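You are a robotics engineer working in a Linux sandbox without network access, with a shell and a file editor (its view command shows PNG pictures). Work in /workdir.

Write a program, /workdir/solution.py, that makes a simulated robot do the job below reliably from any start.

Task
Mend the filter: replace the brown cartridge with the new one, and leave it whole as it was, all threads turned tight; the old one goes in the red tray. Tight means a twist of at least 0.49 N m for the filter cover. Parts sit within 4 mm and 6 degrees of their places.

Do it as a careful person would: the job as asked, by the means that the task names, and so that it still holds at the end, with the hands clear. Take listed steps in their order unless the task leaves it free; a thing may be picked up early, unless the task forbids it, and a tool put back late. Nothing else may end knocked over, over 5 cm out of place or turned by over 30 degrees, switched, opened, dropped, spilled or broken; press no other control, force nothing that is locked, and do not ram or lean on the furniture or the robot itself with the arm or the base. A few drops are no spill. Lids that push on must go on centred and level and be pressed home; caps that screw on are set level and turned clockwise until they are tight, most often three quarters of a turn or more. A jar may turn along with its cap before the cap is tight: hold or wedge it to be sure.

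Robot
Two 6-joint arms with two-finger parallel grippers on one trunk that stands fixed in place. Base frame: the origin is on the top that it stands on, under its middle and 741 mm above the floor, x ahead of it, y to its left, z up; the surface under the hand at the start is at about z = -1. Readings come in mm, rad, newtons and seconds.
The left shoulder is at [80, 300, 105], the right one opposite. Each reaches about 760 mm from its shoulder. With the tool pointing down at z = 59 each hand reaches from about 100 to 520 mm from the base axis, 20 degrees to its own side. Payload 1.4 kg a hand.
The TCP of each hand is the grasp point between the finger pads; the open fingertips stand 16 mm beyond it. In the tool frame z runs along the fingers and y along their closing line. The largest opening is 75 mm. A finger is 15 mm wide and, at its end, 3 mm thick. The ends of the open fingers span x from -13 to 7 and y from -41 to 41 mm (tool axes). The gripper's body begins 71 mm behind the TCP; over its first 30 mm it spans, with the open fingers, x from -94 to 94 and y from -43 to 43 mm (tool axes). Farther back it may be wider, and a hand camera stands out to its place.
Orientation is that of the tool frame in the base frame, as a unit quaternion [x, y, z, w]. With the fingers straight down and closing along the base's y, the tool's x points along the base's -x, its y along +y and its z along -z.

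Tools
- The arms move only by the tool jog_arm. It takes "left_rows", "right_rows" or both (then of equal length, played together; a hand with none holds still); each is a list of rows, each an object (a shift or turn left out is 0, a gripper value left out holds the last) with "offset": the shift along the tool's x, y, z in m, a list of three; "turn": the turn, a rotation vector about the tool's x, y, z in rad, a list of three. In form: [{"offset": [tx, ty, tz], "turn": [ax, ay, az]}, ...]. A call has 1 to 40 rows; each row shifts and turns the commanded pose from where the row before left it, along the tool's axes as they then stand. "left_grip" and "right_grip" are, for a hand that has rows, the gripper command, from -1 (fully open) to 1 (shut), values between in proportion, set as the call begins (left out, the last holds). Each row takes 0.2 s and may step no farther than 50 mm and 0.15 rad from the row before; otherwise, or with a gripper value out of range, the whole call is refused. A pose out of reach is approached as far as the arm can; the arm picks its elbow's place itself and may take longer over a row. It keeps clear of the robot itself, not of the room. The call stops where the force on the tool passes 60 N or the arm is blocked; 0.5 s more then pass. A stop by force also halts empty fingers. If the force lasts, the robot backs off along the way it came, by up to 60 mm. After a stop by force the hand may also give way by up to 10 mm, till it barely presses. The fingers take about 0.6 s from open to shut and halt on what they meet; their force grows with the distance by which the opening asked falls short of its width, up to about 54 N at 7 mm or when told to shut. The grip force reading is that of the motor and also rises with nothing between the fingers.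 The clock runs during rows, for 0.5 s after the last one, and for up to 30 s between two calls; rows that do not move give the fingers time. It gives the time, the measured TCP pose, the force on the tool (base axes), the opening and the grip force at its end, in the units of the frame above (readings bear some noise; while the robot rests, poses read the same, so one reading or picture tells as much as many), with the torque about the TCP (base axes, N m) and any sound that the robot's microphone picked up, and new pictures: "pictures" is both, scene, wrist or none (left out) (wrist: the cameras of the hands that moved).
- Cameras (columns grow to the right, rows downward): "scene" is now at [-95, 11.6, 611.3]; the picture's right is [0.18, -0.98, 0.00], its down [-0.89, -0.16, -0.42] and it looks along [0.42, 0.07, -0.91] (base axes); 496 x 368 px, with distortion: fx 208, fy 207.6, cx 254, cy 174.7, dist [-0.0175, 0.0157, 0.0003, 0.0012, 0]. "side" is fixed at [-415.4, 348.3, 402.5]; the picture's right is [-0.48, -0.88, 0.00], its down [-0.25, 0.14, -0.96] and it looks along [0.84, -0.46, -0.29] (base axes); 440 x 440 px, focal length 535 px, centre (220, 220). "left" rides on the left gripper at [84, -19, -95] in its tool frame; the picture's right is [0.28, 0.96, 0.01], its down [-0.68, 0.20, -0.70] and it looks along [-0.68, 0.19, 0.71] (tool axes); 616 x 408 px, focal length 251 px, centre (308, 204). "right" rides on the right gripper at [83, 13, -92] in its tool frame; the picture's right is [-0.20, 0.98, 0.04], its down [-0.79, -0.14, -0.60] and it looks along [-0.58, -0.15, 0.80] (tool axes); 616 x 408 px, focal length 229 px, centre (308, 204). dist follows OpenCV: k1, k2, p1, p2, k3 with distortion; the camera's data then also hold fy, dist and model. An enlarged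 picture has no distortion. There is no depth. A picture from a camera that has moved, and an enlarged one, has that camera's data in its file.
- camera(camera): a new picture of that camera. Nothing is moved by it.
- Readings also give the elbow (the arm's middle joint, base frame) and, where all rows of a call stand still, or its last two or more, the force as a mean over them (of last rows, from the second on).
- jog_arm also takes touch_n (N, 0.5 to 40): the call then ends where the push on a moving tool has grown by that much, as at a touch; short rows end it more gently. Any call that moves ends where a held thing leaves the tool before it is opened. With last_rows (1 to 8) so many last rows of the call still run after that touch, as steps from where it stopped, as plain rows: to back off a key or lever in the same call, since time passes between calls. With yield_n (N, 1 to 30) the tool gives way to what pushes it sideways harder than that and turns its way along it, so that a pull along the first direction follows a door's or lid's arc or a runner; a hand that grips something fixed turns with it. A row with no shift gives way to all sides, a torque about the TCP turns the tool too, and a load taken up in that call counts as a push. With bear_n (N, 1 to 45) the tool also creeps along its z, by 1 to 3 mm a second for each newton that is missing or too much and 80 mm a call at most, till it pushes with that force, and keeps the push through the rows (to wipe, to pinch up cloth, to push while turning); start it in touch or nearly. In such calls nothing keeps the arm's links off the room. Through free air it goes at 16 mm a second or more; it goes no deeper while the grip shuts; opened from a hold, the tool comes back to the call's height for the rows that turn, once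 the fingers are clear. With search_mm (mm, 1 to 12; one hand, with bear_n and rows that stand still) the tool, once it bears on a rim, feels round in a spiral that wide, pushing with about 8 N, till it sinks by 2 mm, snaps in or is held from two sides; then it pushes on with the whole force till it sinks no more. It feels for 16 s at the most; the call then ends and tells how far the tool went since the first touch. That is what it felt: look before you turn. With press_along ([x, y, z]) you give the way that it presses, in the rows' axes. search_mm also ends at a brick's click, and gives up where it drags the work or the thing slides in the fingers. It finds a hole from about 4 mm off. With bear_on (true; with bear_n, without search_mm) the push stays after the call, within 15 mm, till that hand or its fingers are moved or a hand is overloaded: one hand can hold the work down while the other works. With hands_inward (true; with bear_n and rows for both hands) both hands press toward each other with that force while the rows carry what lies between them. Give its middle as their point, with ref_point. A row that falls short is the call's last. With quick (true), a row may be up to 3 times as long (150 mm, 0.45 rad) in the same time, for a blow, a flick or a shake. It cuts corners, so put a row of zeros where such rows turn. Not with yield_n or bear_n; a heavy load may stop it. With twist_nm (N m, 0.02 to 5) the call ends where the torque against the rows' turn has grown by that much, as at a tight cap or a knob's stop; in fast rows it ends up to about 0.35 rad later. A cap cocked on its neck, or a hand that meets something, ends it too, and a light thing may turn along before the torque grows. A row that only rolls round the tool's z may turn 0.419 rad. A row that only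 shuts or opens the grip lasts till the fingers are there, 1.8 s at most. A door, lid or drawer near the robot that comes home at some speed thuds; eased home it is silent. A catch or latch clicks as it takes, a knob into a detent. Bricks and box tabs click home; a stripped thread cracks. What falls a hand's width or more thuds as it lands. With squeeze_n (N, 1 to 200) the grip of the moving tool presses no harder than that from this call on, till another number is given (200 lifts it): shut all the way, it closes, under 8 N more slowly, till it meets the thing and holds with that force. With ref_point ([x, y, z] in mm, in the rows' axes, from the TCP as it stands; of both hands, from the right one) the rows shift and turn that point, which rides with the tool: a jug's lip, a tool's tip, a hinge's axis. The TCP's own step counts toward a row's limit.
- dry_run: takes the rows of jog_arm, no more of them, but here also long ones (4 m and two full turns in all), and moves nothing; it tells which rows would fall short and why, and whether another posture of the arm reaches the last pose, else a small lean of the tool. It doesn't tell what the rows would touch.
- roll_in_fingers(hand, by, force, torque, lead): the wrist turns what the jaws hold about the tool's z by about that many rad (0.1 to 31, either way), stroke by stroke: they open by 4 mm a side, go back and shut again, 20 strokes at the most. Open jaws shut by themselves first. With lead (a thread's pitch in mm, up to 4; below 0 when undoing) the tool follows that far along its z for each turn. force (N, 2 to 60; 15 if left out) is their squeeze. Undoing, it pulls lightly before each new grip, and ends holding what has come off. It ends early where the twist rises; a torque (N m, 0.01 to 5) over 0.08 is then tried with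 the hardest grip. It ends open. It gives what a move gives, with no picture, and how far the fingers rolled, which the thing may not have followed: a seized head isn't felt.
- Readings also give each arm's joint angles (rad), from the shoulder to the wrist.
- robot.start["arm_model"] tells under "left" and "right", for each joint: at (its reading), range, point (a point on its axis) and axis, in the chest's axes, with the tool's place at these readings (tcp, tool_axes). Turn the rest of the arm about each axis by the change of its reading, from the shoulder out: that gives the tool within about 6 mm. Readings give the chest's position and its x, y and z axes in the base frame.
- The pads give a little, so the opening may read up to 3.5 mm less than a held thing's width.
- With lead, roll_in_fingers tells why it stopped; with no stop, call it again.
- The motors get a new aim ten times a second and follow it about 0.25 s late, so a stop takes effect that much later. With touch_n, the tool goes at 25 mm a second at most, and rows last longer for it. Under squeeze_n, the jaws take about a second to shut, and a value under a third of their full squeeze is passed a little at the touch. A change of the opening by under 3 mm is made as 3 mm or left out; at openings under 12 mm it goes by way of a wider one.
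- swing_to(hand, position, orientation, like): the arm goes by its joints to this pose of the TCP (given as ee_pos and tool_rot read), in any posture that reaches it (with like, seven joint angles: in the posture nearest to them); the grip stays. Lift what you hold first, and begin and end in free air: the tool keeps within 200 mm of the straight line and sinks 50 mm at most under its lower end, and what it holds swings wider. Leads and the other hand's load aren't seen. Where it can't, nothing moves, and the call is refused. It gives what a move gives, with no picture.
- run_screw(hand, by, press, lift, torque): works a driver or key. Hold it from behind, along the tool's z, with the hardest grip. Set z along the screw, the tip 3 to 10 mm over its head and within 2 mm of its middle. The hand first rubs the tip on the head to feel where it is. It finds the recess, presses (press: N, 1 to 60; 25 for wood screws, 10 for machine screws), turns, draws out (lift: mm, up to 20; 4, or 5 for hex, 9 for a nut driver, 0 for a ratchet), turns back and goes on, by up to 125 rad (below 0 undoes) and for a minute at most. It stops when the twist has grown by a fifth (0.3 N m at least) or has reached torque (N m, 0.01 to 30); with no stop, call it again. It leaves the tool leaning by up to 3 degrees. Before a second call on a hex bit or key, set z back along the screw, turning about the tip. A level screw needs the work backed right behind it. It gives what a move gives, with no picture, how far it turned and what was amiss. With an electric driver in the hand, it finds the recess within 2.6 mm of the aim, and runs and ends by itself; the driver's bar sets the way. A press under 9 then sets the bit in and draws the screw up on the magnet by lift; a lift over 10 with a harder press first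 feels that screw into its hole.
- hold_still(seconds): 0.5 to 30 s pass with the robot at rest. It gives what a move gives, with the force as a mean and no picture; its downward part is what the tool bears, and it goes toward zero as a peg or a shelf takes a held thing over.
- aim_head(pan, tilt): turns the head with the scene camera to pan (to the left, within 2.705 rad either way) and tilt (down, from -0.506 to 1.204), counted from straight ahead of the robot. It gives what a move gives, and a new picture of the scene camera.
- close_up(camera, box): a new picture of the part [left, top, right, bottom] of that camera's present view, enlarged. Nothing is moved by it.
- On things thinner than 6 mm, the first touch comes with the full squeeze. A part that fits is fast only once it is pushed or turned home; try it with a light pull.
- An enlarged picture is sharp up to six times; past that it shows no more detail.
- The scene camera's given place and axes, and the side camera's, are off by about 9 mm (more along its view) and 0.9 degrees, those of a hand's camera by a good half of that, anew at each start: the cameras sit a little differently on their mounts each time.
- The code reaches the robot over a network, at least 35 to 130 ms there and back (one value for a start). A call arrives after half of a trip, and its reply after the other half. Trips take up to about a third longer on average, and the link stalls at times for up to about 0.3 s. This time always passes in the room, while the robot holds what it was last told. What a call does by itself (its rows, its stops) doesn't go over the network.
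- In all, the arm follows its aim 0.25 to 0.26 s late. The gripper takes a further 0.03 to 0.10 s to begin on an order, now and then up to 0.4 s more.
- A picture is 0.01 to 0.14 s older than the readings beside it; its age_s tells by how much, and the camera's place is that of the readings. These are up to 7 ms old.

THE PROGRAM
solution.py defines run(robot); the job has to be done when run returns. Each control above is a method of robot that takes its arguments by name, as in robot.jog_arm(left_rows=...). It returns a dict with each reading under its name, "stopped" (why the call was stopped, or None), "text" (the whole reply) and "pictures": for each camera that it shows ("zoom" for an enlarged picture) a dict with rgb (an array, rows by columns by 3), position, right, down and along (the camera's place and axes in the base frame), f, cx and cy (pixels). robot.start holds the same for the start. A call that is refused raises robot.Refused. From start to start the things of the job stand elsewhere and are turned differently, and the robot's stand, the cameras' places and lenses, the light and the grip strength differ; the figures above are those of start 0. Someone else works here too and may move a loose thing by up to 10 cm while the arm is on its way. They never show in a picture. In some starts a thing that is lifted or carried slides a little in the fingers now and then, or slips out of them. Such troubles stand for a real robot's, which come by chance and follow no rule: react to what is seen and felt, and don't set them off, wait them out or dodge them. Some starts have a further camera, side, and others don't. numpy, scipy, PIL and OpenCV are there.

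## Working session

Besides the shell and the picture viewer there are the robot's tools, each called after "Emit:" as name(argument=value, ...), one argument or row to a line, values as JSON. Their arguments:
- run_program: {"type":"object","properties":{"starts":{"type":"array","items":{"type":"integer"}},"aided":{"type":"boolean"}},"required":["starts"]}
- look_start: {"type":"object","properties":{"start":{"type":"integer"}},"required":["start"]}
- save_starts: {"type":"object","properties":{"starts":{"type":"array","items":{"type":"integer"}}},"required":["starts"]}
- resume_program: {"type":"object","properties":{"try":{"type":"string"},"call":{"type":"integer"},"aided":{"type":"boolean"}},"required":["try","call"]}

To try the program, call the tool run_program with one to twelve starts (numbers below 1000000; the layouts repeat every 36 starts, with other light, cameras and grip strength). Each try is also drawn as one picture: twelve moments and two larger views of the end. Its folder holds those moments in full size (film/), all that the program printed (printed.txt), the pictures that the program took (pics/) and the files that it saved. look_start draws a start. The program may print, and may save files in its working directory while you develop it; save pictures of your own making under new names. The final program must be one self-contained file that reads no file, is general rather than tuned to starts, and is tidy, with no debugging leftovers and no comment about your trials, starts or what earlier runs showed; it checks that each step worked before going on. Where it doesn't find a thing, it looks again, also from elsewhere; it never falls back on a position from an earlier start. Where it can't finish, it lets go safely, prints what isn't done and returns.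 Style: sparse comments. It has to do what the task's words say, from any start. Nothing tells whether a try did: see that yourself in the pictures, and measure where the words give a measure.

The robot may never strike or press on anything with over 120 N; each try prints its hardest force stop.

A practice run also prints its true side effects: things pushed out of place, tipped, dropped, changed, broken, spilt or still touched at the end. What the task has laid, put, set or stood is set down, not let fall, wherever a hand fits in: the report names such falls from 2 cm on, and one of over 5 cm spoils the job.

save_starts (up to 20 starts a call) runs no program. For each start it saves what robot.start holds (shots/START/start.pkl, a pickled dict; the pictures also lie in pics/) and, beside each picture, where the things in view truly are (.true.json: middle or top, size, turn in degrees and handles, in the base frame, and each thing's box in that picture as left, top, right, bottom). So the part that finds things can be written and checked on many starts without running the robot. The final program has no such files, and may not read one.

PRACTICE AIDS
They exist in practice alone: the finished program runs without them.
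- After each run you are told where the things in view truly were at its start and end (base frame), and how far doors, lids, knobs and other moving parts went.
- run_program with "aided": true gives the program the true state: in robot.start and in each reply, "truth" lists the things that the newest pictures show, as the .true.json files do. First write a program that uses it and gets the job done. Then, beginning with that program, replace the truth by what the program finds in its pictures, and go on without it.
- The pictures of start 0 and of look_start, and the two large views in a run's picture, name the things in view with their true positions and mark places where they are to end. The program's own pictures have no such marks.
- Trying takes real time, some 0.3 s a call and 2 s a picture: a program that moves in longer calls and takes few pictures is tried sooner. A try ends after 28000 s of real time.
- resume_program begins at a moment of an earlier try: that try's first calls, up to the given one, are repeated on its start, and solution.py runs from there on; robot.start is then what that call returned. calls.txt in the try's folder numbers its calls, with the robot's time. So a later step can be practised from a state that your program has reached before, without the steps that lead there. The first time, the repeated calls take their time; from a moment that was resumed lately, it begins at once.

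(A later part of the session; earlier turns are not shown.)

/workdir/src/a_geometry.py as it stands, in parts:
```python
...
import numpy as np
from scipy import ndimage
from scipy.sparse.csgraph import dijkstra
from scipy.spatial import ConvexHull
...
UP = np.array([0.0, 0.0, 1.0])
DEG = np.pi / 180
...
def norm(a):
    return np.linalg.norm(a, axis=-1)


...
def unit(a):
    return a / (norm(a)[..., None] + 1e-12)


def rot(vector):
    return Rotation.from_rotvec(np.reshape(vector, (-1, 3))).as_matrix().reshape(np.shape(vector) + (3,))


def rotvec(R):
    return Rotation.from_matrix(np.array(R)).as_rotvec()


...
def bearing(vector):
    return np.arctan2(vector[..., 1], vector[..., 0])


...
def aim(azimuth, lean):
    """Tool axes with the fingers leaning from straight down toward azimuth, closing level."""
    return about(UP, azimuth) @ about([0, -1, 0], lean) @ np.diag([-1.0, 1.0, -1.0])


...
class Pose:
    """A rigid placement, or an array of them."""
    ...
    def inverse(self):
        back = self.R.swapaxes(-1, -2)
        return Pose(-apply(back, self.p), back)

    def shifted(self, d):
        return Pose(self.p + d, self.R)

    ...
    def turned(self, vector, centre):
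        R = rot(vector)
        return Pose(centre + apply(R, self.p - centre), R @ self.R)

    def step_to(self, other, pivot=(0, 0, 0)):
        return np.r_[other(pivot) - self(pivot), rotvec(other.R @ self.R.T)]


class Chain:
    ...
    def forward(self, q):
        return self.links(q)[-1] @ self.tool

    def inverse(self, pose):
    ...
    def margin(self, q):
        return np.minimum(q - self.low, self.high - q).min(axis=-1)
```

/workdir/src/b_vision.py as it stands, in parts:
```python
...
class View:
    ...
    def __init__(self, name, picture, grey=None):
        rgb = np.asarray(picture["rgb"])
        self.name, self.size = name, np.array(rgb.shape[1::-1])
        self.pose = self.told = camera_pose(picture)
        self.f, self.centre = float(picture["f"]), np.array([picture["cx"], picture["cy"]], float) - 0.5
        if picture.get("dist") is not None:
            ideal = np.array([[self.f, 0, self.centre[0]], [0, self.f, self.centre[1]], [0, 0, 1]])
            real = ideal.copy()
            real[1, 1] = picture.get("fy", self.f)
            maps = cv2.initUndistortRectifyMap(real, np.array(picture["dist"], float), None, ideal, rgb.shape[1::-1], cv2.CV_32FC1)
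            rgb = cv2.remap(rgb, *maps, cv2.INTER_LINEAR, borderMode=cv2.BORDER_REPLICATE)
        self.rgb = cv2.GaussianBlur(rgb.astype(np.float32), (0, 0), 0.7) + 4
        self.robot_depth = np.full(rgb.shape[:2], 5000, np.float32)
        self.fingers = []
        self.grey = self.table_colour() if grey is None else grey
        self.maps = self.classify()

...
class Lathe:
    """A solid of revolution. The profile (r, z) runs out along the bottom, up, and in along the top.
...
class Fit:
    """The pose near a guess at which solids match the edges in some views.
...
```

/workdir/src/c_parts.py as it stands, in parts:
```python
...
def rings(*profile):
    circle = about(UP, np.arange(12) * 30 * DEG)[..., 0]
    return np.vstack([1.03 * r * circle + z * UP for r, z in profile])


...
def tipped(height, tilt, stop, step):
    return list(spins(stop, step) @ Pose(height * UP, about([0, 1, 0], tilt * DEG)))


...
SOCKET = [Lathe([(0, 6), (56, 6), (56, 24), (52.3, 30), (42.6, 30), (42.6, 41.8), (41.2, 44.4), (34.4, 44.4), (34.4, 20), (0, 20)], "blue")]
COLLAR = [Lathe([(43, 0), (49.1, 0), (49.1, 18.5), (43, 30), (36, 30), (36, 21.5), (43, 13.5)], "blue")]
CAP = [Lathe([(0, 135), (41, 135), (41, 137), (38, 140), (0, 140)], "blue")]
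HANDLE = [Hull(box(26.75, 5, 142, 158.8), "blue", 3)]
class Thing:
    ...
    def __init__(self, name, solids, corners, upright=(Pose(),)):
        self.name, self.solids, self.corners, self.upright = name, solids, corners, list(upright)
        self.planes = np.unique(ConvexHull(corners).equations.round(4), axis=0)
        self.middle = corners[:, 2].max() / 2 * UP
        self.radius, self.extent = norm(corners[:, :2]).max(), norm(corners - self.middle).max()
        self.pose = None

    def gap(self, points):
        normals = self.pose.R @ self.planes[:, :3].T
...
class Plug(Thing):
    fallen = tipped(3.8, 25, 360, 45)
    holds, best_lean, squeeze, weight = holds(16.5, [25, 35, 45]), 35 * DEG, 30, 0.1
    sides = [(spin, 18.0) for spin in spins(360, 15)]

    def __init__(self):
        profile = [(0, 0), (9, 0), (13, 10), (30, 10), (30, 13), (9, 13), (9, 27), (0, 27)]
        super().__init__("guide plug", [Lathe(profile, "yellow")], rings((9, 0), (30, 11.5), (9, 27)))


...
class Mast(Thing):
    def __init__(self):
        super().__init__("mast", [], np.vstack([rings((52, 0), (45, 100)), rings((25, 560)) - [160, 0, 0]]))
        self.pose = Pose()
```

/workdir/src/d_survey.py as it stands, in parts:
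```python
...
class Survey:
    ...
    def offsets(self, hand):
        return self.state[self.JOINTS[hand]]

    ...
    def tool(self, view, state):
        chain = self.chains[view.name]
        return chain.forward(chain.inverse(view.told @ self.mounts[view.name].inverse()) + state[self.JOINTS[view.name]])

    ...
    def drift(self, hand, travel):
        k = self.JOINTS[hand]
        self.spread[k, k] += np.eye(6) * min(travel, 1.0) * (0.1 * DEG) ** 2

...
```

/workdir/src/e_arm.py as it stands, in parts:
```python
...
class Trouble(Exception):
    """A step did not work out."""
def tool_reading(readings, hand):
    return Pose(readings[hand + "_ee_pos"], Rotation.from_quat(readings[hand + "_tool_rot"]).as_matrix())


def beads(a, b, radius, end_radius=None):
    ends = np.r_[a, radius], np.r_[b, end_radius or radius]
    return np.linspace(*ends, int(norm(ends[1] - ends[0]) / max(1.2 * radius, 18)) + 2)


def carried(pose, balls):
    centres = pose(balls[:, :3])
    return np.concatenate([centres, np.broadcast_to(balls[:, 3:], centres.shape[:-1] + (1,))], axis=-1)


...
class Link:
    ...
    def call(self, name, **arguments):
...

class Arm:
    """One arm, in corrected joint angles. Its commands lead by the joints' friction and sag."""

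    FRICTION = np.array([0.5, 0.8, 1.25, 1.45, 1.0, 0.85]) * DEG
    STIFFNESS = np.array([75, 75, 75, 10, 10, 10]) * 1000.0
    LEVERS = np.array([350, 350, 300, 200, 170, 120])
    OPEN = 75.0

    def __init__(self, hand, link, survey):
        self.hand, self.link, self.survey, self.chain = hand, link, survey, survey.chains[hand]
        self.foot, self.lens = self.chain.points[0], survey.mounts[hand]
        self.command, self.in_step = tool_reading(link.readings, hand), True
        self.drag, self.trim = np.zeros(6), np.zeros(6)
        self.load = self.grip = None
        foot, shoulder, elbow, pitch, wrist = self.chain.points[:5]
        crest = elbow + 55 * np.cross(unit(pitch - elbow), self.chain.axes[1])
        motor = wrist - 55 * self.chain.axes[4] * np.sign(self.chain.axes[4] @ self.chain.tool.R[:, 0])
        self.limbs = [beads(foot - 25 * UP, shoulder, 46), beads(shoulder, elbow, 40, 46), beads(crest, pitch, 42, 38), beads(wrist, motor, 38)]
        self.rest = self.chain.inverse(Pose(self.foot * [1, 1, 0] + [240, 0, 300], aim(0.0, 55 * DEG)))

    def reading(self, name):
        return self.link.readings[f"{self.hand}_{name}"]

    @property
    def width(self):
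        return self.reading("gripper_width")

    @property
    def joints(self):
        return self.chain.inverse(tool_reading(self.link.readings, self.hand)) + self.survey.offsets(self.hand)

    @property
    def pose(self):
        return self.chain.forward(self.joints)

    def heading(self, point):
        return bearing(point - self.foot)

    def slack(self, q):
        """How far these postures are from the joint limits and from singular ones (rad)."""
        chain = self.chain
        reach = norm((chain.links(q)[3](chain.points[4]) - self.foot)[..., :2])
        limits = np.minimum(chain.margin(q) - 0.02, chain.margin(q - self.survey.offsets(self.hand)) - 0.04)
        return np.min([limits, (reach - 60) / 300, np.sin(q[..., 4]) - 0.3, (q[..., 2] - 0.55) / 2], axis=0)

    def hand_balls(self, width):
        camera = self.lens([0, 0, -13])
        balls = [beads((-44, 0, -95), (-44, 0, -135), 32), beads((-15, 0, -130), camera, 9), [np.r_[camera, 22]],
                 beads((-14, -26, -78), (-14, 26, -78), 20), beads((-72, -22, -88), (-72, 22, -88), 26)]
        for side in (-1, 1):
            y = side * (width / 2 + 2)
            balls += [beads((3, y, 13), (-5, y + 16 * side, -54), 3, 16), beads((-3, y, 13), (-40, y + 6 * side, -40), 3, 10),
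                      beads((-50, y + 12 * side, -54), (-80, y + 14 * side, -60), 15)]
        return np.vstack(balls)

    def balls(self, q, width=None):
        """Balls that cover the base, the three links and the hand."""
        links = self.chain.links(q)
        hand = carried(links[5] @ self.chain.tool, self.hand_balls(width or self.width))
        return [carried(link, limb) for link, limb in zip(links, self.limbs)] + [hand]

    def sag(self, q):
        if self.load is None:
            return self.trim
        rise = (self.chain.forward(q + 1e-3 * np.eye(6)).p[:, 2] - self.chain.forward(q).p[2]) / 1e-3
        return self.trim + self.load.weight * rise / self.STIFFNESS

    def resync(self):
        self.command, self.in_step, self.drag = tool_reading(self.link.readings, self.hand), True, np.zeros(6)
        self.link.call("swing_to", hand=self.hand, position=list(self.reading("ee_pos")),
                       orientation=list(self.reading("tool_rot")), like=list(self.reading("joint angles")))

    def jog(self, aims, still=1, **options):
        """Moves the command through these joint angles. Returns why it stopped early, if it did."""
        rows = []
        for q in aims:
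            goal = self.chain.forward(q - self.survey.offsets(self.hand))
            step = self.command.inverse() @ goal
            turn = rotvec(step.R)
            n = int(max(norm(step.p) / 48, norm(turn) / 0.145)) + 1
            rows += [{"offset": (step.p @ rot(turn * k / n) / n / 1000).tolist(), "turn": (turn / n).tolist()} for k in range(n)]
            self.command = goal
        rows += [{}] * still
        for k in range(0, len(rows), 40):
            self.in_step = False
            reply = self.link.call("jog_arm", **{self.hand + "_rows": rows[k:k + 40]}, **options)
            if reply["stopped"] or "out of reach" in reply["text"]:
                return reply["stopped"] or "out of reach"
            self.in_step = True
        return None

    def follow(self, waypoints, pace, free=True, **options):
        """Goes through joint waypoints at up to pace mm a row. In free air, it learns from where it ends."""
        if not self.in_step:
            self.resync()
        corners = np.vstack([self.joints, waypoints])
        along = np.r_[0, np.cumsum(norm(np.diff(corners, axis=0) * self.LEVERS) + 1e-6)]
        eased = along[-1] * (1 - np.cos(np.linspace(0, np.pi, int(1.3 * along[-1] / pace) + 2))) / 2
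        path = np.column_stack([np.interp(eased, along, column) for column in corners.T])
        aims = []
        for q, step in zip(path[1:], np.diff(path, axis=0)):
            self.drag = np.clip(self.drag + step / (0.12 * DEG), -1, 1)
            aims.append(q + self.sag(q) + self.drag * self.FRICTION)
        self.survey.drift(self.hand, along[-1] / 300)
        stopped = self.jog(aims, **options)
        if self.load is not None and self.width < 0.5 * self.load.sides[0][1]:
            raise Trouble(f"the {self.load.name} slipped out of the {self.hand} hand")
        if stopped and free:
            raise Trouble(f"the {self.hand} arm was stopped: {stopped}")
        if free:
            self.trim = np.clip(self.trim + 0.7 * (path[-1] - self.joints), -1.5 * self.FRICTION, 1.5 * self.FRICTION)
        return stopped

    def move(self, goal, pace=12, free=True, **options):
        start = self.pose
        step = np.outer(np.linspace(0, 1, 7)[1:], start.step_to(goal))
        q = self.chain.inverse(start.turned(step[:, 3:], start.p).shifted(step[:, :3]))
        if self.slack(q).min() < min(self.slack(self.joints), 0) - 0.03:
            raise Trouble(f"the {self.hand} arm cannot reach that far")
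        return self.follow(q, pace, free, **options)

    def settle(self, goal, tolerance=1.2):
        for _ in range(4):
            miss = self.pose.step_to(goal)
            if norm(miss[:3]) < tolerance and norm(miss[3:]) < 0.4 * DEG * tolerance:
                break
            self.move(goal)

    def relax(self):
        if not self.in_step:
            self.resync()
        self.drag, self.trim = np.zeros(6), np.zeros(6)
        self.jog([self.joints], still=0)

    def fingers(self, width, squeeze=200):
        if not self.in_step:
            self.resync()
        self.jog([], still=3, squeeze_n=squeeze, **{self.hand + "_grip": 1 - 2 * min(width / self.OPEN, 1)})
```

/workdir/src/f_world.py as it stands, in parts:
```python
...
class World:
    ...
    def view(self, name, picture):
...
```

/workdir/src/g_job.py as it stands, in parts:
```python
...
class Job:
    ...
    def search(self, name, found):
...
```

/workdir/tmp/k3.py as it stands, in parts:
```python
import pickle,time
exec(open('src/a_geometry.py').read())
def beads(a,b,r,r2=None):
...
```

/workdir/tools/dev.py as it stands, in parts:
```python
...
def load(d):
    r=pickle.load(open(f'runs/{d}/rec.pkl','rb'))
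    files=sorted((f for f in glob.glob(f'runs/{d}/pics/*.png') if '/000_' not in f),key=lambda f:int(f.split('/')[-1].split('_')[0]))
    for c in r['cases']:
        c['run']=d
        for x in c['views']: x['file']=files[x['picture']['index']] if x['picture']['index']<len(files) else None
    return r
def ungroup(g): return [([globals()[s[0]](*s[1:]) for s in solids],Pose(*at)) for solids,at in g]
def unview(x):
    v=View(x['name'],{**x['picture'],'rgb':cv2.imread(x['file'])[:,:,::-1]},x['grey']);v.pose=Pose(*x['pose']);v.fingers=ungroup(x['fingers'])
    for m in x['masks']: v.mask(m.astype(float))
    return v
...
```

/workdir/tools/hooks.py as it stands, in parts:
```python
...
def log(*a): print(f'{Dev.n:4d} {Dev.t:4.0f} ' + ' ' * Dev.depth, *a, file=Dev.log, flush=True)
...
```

```bash
cd /workdir && python3 tools/cases.py '012_*' "thing=='cover' and held and n>330" 6 40 | cut -c1-200
```

```text
('cover', 'scene', True) 4 old [0.65 0.67 0.71] new [0.68 0.69 0.73 0.75] shift [0.07 0.13]
('cover', 'wrist', True) 4 old [0.66 0.67 0.75] new [0.8  0.8  0.82 0.85] shift [0.04 0.32]
```

View /workdir/tmp/a.png

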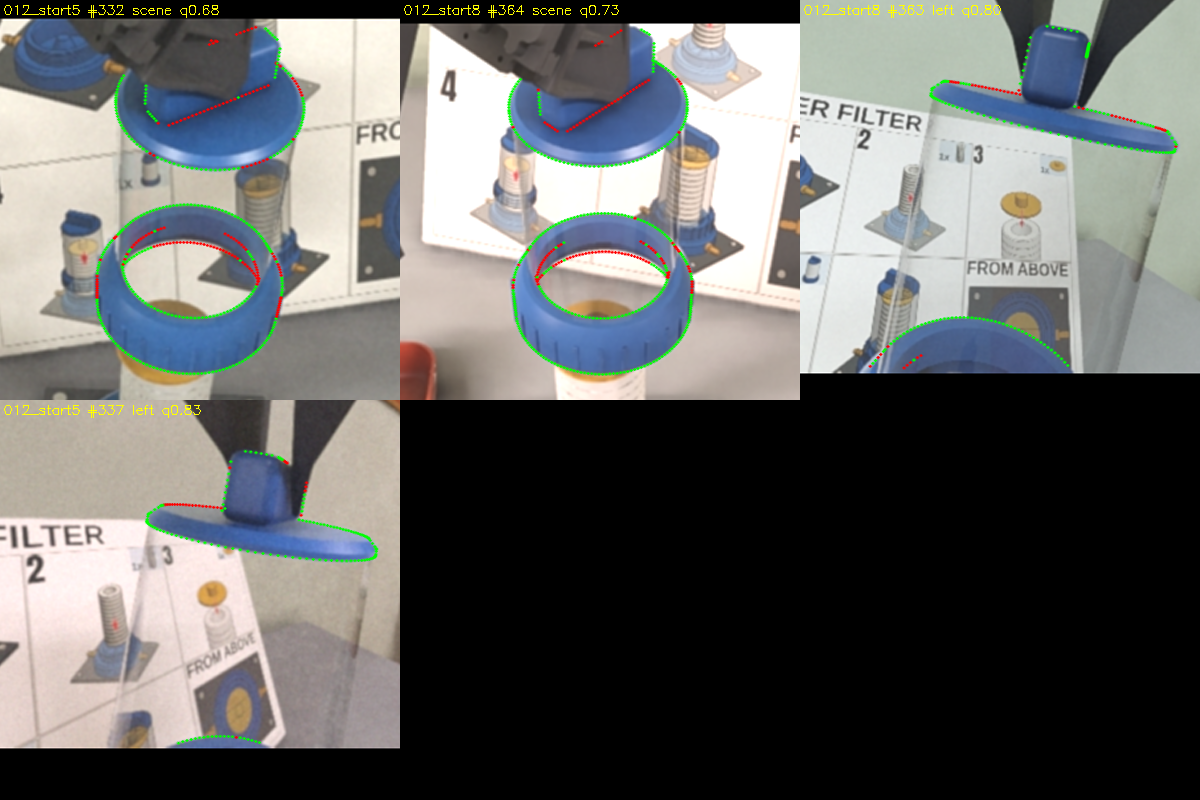

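```bash
cd /workdir && cat > tmp/c1.py <<'E'
exec(open('tools/dev.py').read())
C=[c for d in sorted(glob.glob('runs/012_*')) for c in load(d[5:])['cases'] if c['thing']=='cover' and c.get('ok') and (c.get('held') or c['pose'][0][2]<15)]
C=[c for c in C if c['views'][0]['name']=='scene' or not c.get('held')]
print(len(C))
rng=np.random.default_rng(0);C=[c for c in C if c.get('held') or c['views'][0]['name']!='scene' or rng.random()<.4]
D=[(c,[unview(x) for x in c['views']],ungroup(c['others'])) for c in C]
for r0,r1,z1 in [(43,36,21.5),(43,36,24),(43,36,26),(43,36,28),(43,36,29.5),(42,36,26),(44,36,26),(45,36,26),(43,36.5,26),(43,37,26)]:
    S=[Lathe([(r0, 0), (49.1, 0), (49.1, 18.5), (43, 30), (r1, 30), (r1, z1), (r0, 18)], "blue")]+CAP+HANDLE
    q={'held':[],'scene':[],'wrist':[]}
    for c,vs,o in D:
        f=Fit(vs,S,Pose(*c['pose']),[2,2,.02,.02],c['pivot'],o);q['held' if c.get('held') else 'scene' if vs[0].name=='scene' else 'wrist'].append(f.quality)
    print(r0,r1,z1,{k:(len(x),round(np.mean(x),3)) for k,x in q.items()})
E
python3 tmp/c1.py | cut -c1-200
```

```text
47
43 36 21.5 {'held': (8, np.float64(0.706)), 'scene': (9, np.float64(0.791)), 'wrist': (14, np.float64(0.896))}
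43 36 24 {'held': (8, np.float64(0.705)), 'scene': (9, np.float64(0.795)), 'wrist': (14, np.float64(0.897))}
43 36 26 {'held': (8, np.float64(0.722)), 'scene': (9, np.float64(0.812)), 'wrist': (14, np.float64(0.899))}
43 36 28 {'held': (8, np.float64(0.752)), 'scene': (9, np.float64(0.834)), 'wrist': (14, np.float64(0.9))}
43 36 29.5 {'held': (8, np.float64(0.753)), 'scene': (9, np.float64(0.843)), 'wrist': (14, np.float64(0.9))}
42 36 26 {'held': (8, np.float64(0.703)), 'scene': (9, np.float64(0.796)), 'wrist': (14, np.float64(0.9))}
44 36 26 {'held': (8, np.float64(0.746)), 'scene': (9, np.float64(0.821)), 'wrist': (14, np.float64(0.899))}
45 36 26 {'held': (8, np.float64(0.734)), 'scene': (9, np.float64(0.814)), 'wrist': (14, np.float64(0.897))}
43 36.5 26 {'held': (8, np.float64(0.753)), 'scene': (9, np.float64(0.825)), 'wrist': (14, np.float64(0.9))}
43 37 26 {'held': (8, np.float64(0.781)), 'scene': (9, np.float64(0.787)), 'wrist': (14, np.float64(0.9))}
```

```bash
cd /workdir && sed -i '/^for r0/,$d' tmp/c1.py && cat >> tmp/c1.py <<'E'
P={'a':[(43,0),(49.1,0),(49.1,18.5),(43,30),(36,30),(43,20)],
'b':[(44,0),(49.1,0),(49.1,18.5),(43,30),(36,30),(44,20)],
'c':[(45,0),(49.1,0),(49.1,18.5),(43,30),(36,30),(45,20)],
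'd':[(44,0),(49.1,0),(49.1,18.5),(43,30),(36.5,30),(44,20)],
'e':[(44,0),(49.1,0),(49.1,18.5),(43,30),(37,30),(44,20)],
'f':[(44,0),(49.1,0),(49.1,18.5),(43,30),(36.5,30),(44,16)],
'g':[(44,0),(49.1,0),(49.1,18.5),(43,30),(36.5,30),(44,24)],
'h':[(44,0),(49.1,0),(49.1,20),(43,30),(36.5,30),(44,20)],
'i':[(44,0),(49.6,0),(49.6,18.5),(43,30),(36.5,30),(44,20)],
'j':[(44,0),(48,0),(49.6,2),(49.6,18.5),(43,30),(36.5,30),(44,20)],}
for n,p in P.items():
    S=[Lathe(p, "blue")]+CAP+HANDLE
    q={'held':[],'scene':[],'wrist':[]}
    for c,vs,o in D:
        f=Fit(vs,S,Pose(*c['pose']),[2,2,.02,.02],c['pivot'],o);q['held' if c.get('held') else 'scene' if vs[0].name=='scene' else 'wrist'].append(f.quality)
    print(n,{k:round(float(np.mean(x)),3) for k,x in q.items()})
E
python3 tmp/c1.py | cut -c1-200
```

```text
47
a {'held': 0.75, 'scene': 0.842, 'wrist': 0.901}
b {'held': 0.792, 'scene': 0.865, 'wrist': 0.901}
c {'held': 0.796, 'scene': 0.867, 'wrist': 0.901}
d {'held': 0.788, 'scene': 0.858, 'wrist': 0.9}
e {'held': 0.78, 'scene': 0.773, 'wrist': 0.899}
f {'held': 0.79, 'scene': 0.857, 'wrist': 0.9}
g {'held': 0.796, 'scene': 0.865, 'wrist': 0.901}
h {'held': 0.782, 'scene': 0.863, 'wrist': 0.9}
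i {'held': 0.809, 'scene': 0.864, 'wrist': 0.9}
j {'held': 0.808, 'scene': 0.82, 'wrist': 0.9}
```

```bash
cd /workdir && mkdir -p old/v1 && cp src/*.py old/v1/ && python3 - <<'E'
import re
def sub(f,a,b):
    s=open(f).read();assert s.count(a)==1,(f,a,s.count(a));open(f,'w').write(s.replace(a,b))
sub('src/a_geometry.py','from scipy import ndimage\n','')
sub('src/c_parts.py','[(43, 0), (49.1, 0), (49.1, 18.5), (43, 30), (36, 30), (36, 21.5), (43, 13.5)]','[(44.6, 0), (49.4, 0), (49.4, 18.5), (43, 30), (36.1, 30), (44.6, 20)]')
sub('src/c_parts.py','rings((52, 0), (45, 100)), rings((25, 560))','rings((56, 0), (55, 100)), rings((37, 560))')
sub('src/c_parts.py','''        self.pose = None

''','''        self.pose, self.lost = None, True

    @property
    def centre(self):
        return self.pose(self.middle)

    @property
    def top(self):
        return self.pose(self.corners)[:, 2].max()

''')
sub('src/c_parts.py','fallen = tipped(3.8, 25, 360, 45)','fallen = tipped(3.8, 25, 360, 60) + tipped(27.4, 146, 360, 45) + tipped(27, 180, 1, 1)')
sub('src/b_vision.py','''        self.fingers = []
''','''        self.fingers, self.play = [], np.zeros(6)
''')
sub('src/d_survey.py','''        return chain.forward(chain.inverse(view.told @ self.mounts[view.name].inverse()) + state[self.JOINTS[view.name]])''',
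'''        motors = chain.inverse(view.told @ self.mounts[view.name].inverse())
        return chain.forward(motors - view.play + state[self.JOINTS[view.name]])''')
s=open('src/e_arm.py').read()
head=s[:s.index('class Arm:')]
open('src/e_arm.py','w').write(head+'''class Arm:
    """One arm, in corrected joint angles. Its commands lead by the joints' friction, backlash and sag."""

    FRICTION = np.array([0.43, 0.14, 1.15, 1.3, 1.0, 0.85]) * DEG
    FRICTION_PER_REACH = np.array([0, 0.00295, 0, 0, 0, 0]) * DEG
    BACKLASH = np.array([0.2, 0.03, 0.03, 0.07, 0.16, 0.11]) * DEG
    STIFFNESS = np.array([75, 75, 75, 10, 10, 10]) * 1000.0
    LEVERS = np.array([350, 350, 300, 200, 170, 120])
    OPEN = 75.0

    def __init__(self, hand, link, survey):
        self.hand, self.link, self.survey, self.chain = hand, link, survey, survey.chains[hand]
        self.foot, self.lens = self.chain.points[0], survey.mounts[hand]
        self.command, self.in_step, self.shut = tool_reading(link.readings, hand), True, False
        self.drag, self.play, self.trim = np.zeros(6), np.zeros(6), np.zeros((2, 6))
        self.load = self.grip = None
        self.faults = 0
        foot, shoulder, elbow, pitch, wrist = self.chain.points[:5]
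        crest = elbow + 55 * np.cross(unit(pitch - elbow), self.chain.axes[1])
        motor = wrist - 55 * self.chain.axes[4] * np.sign(self.chain.axes[4] @ self.chain.tool.R[:, 0])
        self.limbs = [beads(foot - 25 * UP, shoulder, 46), beads(shoulder, elbow, 40, 46), beads(crest, pitch, 42, 38), beads(wrist, motor, 38)]
        self.rest = self.chain.inverse(Pose(self.foot * [1, 1, 0] + [240, 0, 300], aim(0.0, 55 * DEG)))

    def reading(self, name):
        return self.link.readings[f"{self.hand}_{name}"]

    @property
    def width(self):
        return self.reading("gripper_width")

    @property
    def gripping(self):
        return self.shut and self.width > 6

    @property
    def joints(self):
        return self.chain.inverse(tool_reading(self.link.readings, self.hand)) + self.survey.offsets(self.hand) - self.play

    @property
    def pose(self):
        return self.chain.forward(self.joints)

    def heading(self, point):
        return bearing(point - self.foot)

    def reach(self, q):
        return norm((self.chain.links(q)[3](self.chain.points[4]) - self.foot)[..., :2])

    def slack(self, q):
        """How far these postures are from the joint limits and from singular ones (rad)."""
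        limits = np.minimum(self.chain.margin(q) - 0.02, self.chain.margin(q - self.survey.offsets(self.hand)) - 0.04)
        return np.min([limits, (self.reach(q) - 60) / 300, np.sin(q[..., 4]) - 0.3, (q[..., 2] - 0.55) / 2], axis=0)

    def reaches(self, poses):
        return self.slack(self.chain.inverse(poses)).min() > min(self.slack(self.joints), 0) - 0.03

    def hand_balls(self, width):
        camera = self.lens([0, 0, -13])
        balls = [beads((-44, 0, -95), (-44, 0, -135), 32), beads((-15, 0, -130), camera, 9), [np.r_[camera, 22]],
                 beads((-14, -26, -78), (-14, 26, -78), 20), beads((-72, -22, -88), (-72, 22, -88), 26)]
        for side in (-1, 1):
            y = side * (width / 2 + 2)
            balls += [beads((3, y, 13), (-5, y + 16 * side, -54), 3, 16), beads((-3, y, 13), (-40, y + 6 * side, -40), 3, 10),
                      beads((-50, y + 12 * side, -54), (-80, y + 14 * side, -60), 15)]
        return np.vstack(balls)

    def balls(self, q, width=None):
        """Balls that cover the base, the three links and the hand."""
        links = self.chain.links(q)
        hand = carried(links[5] @ self.chain.tool, self.hand_balls(width or self.width))
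        return [carried(link, limb) for link, limb in zip(links, self.limbs)] + [hand]

    def directions(self):
        return (1 + np.outer([1, -1], self.drag)) / 2

    def lead(self, q, push):
        """How far the command has to lie beyond a posture, for the hand to get there and push down with that force."""
        rise = (self.chain.forward(q + 1e-3 * np.eye(6)).p[:, 2] - self.chain.forward(q).p[2]) / 1e-3
        sag = ((self.load.weight if self.load else 0) - push) * rise / self.STIFFNESS
        friction = self.FRICTION + self.FRICTION_PER_REACH * self.reach(q) + self.BACKLASH
        return sag + self.drag * friction + np.sum(self.directions() * self.trim, axis=0)

    def resync(self):
        self.command, self.in_step, self.drag = tool_reading(self.link.readings, self.hand), True, np.zeros(6)
        self.link.call("swing_to", hand=self.hand, position=list(self.reading("ee_pos")),
                       orientation=list(self.reading("tool_rot")), like=list(self.reading("joint angles")))

    def jog(self, aims, still=1, **options):
        """Moves the command through these joint angles. Returns why it stopped early, if it did."""
        if not self.in_step:
            self.resync()
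        rows = []
        for q in aims:
            goal = self.chain.forward(np.clip(q - self.survey.offsets(self.hand), self.chain.low + 0.01, self.chain.high - 0.01))
            step = self.command.inverse() @ goal
            turn = rotvec(step.R)
            n = int(max(norm(step.p) / 48, norm(turn) / 0.145)) + 1
            rows += [{"offset": (step.p @ rot(turn * k / n) / n / 1000).tolist(), "turn": (turn / n).tolist()} for k in range(n)]
            self.command = goal
        rows += [{}] * still
        for k in range(0, len(rows), 40):
            self.in_step = False
            reply = self.link.call("jog_arm", **{self.hand + "_rows": rows[k:k + 40]}, **options)
            if reply["stopped"] or "out of reach" in reply["text"]:
                return reply["stopped"] or "out of reach"
            self.in_step = True
        return None

    def follow(self, waypoints, pace, free=True, push=0.0, **options):
        """Goes through joint waypoints at up to pace mm a row. In free air it has to arrive, and learns from its miss."""
        if not self.in_step:
            self.resync()
        corners = np.vstack([self.joints, waypoints])
        along = np.r_[0, np.cumsum(norm(np.diff(corners, axis=0) * self.LEVERS) + 1e-6)]
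        eased = (1 - np.cos(np.linspace(0, np.pi, int(1.3 * along[-1] / pace) + 2))) / 2
        path = np.column_stack([np.interp(eased * along[-1], along, column) for column in corners.T])
        aims = []
        for q, step in zip(path[1:], np.diff(path, axis=0)):
            self.drag = np.clip(self.drag + step / (0.12 * DEG), -1, 1)
            aims.append(q + self.lead(q, push))
        self.survey.drift(self.hand, along[-1] / 300)
        stopped = self.jog(aims, **options)
        for step in np.diff(path + np.outer(eased, self.joints - path[-1]), axis=0):
            self.play = np.clip(self.play + step, -self.BACKLASH, self.BACKLASH)
        if self.load and not self.gripping:
            raise Trouble(f"the {self.load.name} slipped out of the {self.hand} hand")
        if free:
            if stopped or norm(self.pose.p - self.chain.forward(path[-1]).p) > 22:
                raise Trouble(f"the {self.hand} arm fell short: {stopped or 'held up'}")
            self.trim += 0.5 * self.directions() * np.clip(path[-1] - self.joints, -DEG, DEG)
            self.trim = np.clip(self.trim, -1.2 * DEG, 1.2 * DEG)

    def move(self, goal, pace=12, **options):
        start = self.pose
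        step = np.outer(np.linspace(0, 1, 7)[1:], start.step_to(goal))
        line = start.turned(step[:, 3:], start.p).shifted(step[:, :3])
        if not self.reaches(line):
            raise Trouble(f"the {self.hand} arm cannot reach that far")
        self.follow(self.chain.inverse(line), pace, **options)

    def settle(self, goal, tolerance=1.5):
        for _ in range(4):
            miss = self.pose.step_to(goal, self.grip.p if self.load else np.zeros(3))
            if norm(miss[:3]) < tolerance and norm(miss[3:]) < 0.5 * DEG * tolerance:
                break
            self.move(goal)

    def relax(self):
        self.drag = np.zeros(6)
        self.jog([self.joints + self.play], still=0)

    def fingers(self, width, squeeze=200):
        self.shut = width == 0
        self.jog([], still=3, squeeze_n=squeeze, **{self.hand + "_grip": 1 - 2 * min(width / self.OPEN, 1)})


''')
E
grep -h TEXT runs/01[1-6]*/log.txt | sed -E 's/^ *[0-9]+ +[0-9]+ +//; s/[0-9.]+/N/g' | cut -c1-260 | sort | uniq -c | sort -rn | head -20
python3 - <<'E'
import os;os.chdir('/workdir')
exec(open('tools/dev.py').read())
import re
m=[]
for f in glob.glob('runs/012*/log.txt'):
    for l in open(f):
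        x=re.search(r'follow> .* e\[([^\]]*)\]',l)
        if x: m.append(norm(np.array(x[1].split(),float)))
print(np.percentile(m,[50,90,95,99]))
E
```

```text
     31 TEXT ['stops so far: N']
      5 TEXT ['stopped in row N (left hand): the torque grew by the amount asked; the commanded pose is now the measured one']
      4 TEXT ['stopped in row N (right hand): the torque grew by the amount asked; the commanded pose is now the measured one']
      4 TEXT ["right hand out of reach, approached as far as the arm can: row N (row N: the arm would meet the robot's body; short by N mm and N rad)"]
      3 TEXT ["left hand out of reach, approached as far as the arm can: row N (row N: the arm would meet the robot's body; short by N mm and N rad)"]
      3  N  N        TEXT ["right hand out of reach, approached as far as the arm can: row N (row N: the arm would meet the robot's body; short by N mm and N rad)"]
      1 TEXT ['stops so far: N', 'stopped in row N (right hand): the arm was blocked; the commanded pose is now the measured one']
[  2.44   9.14  16.8  102.13]
```

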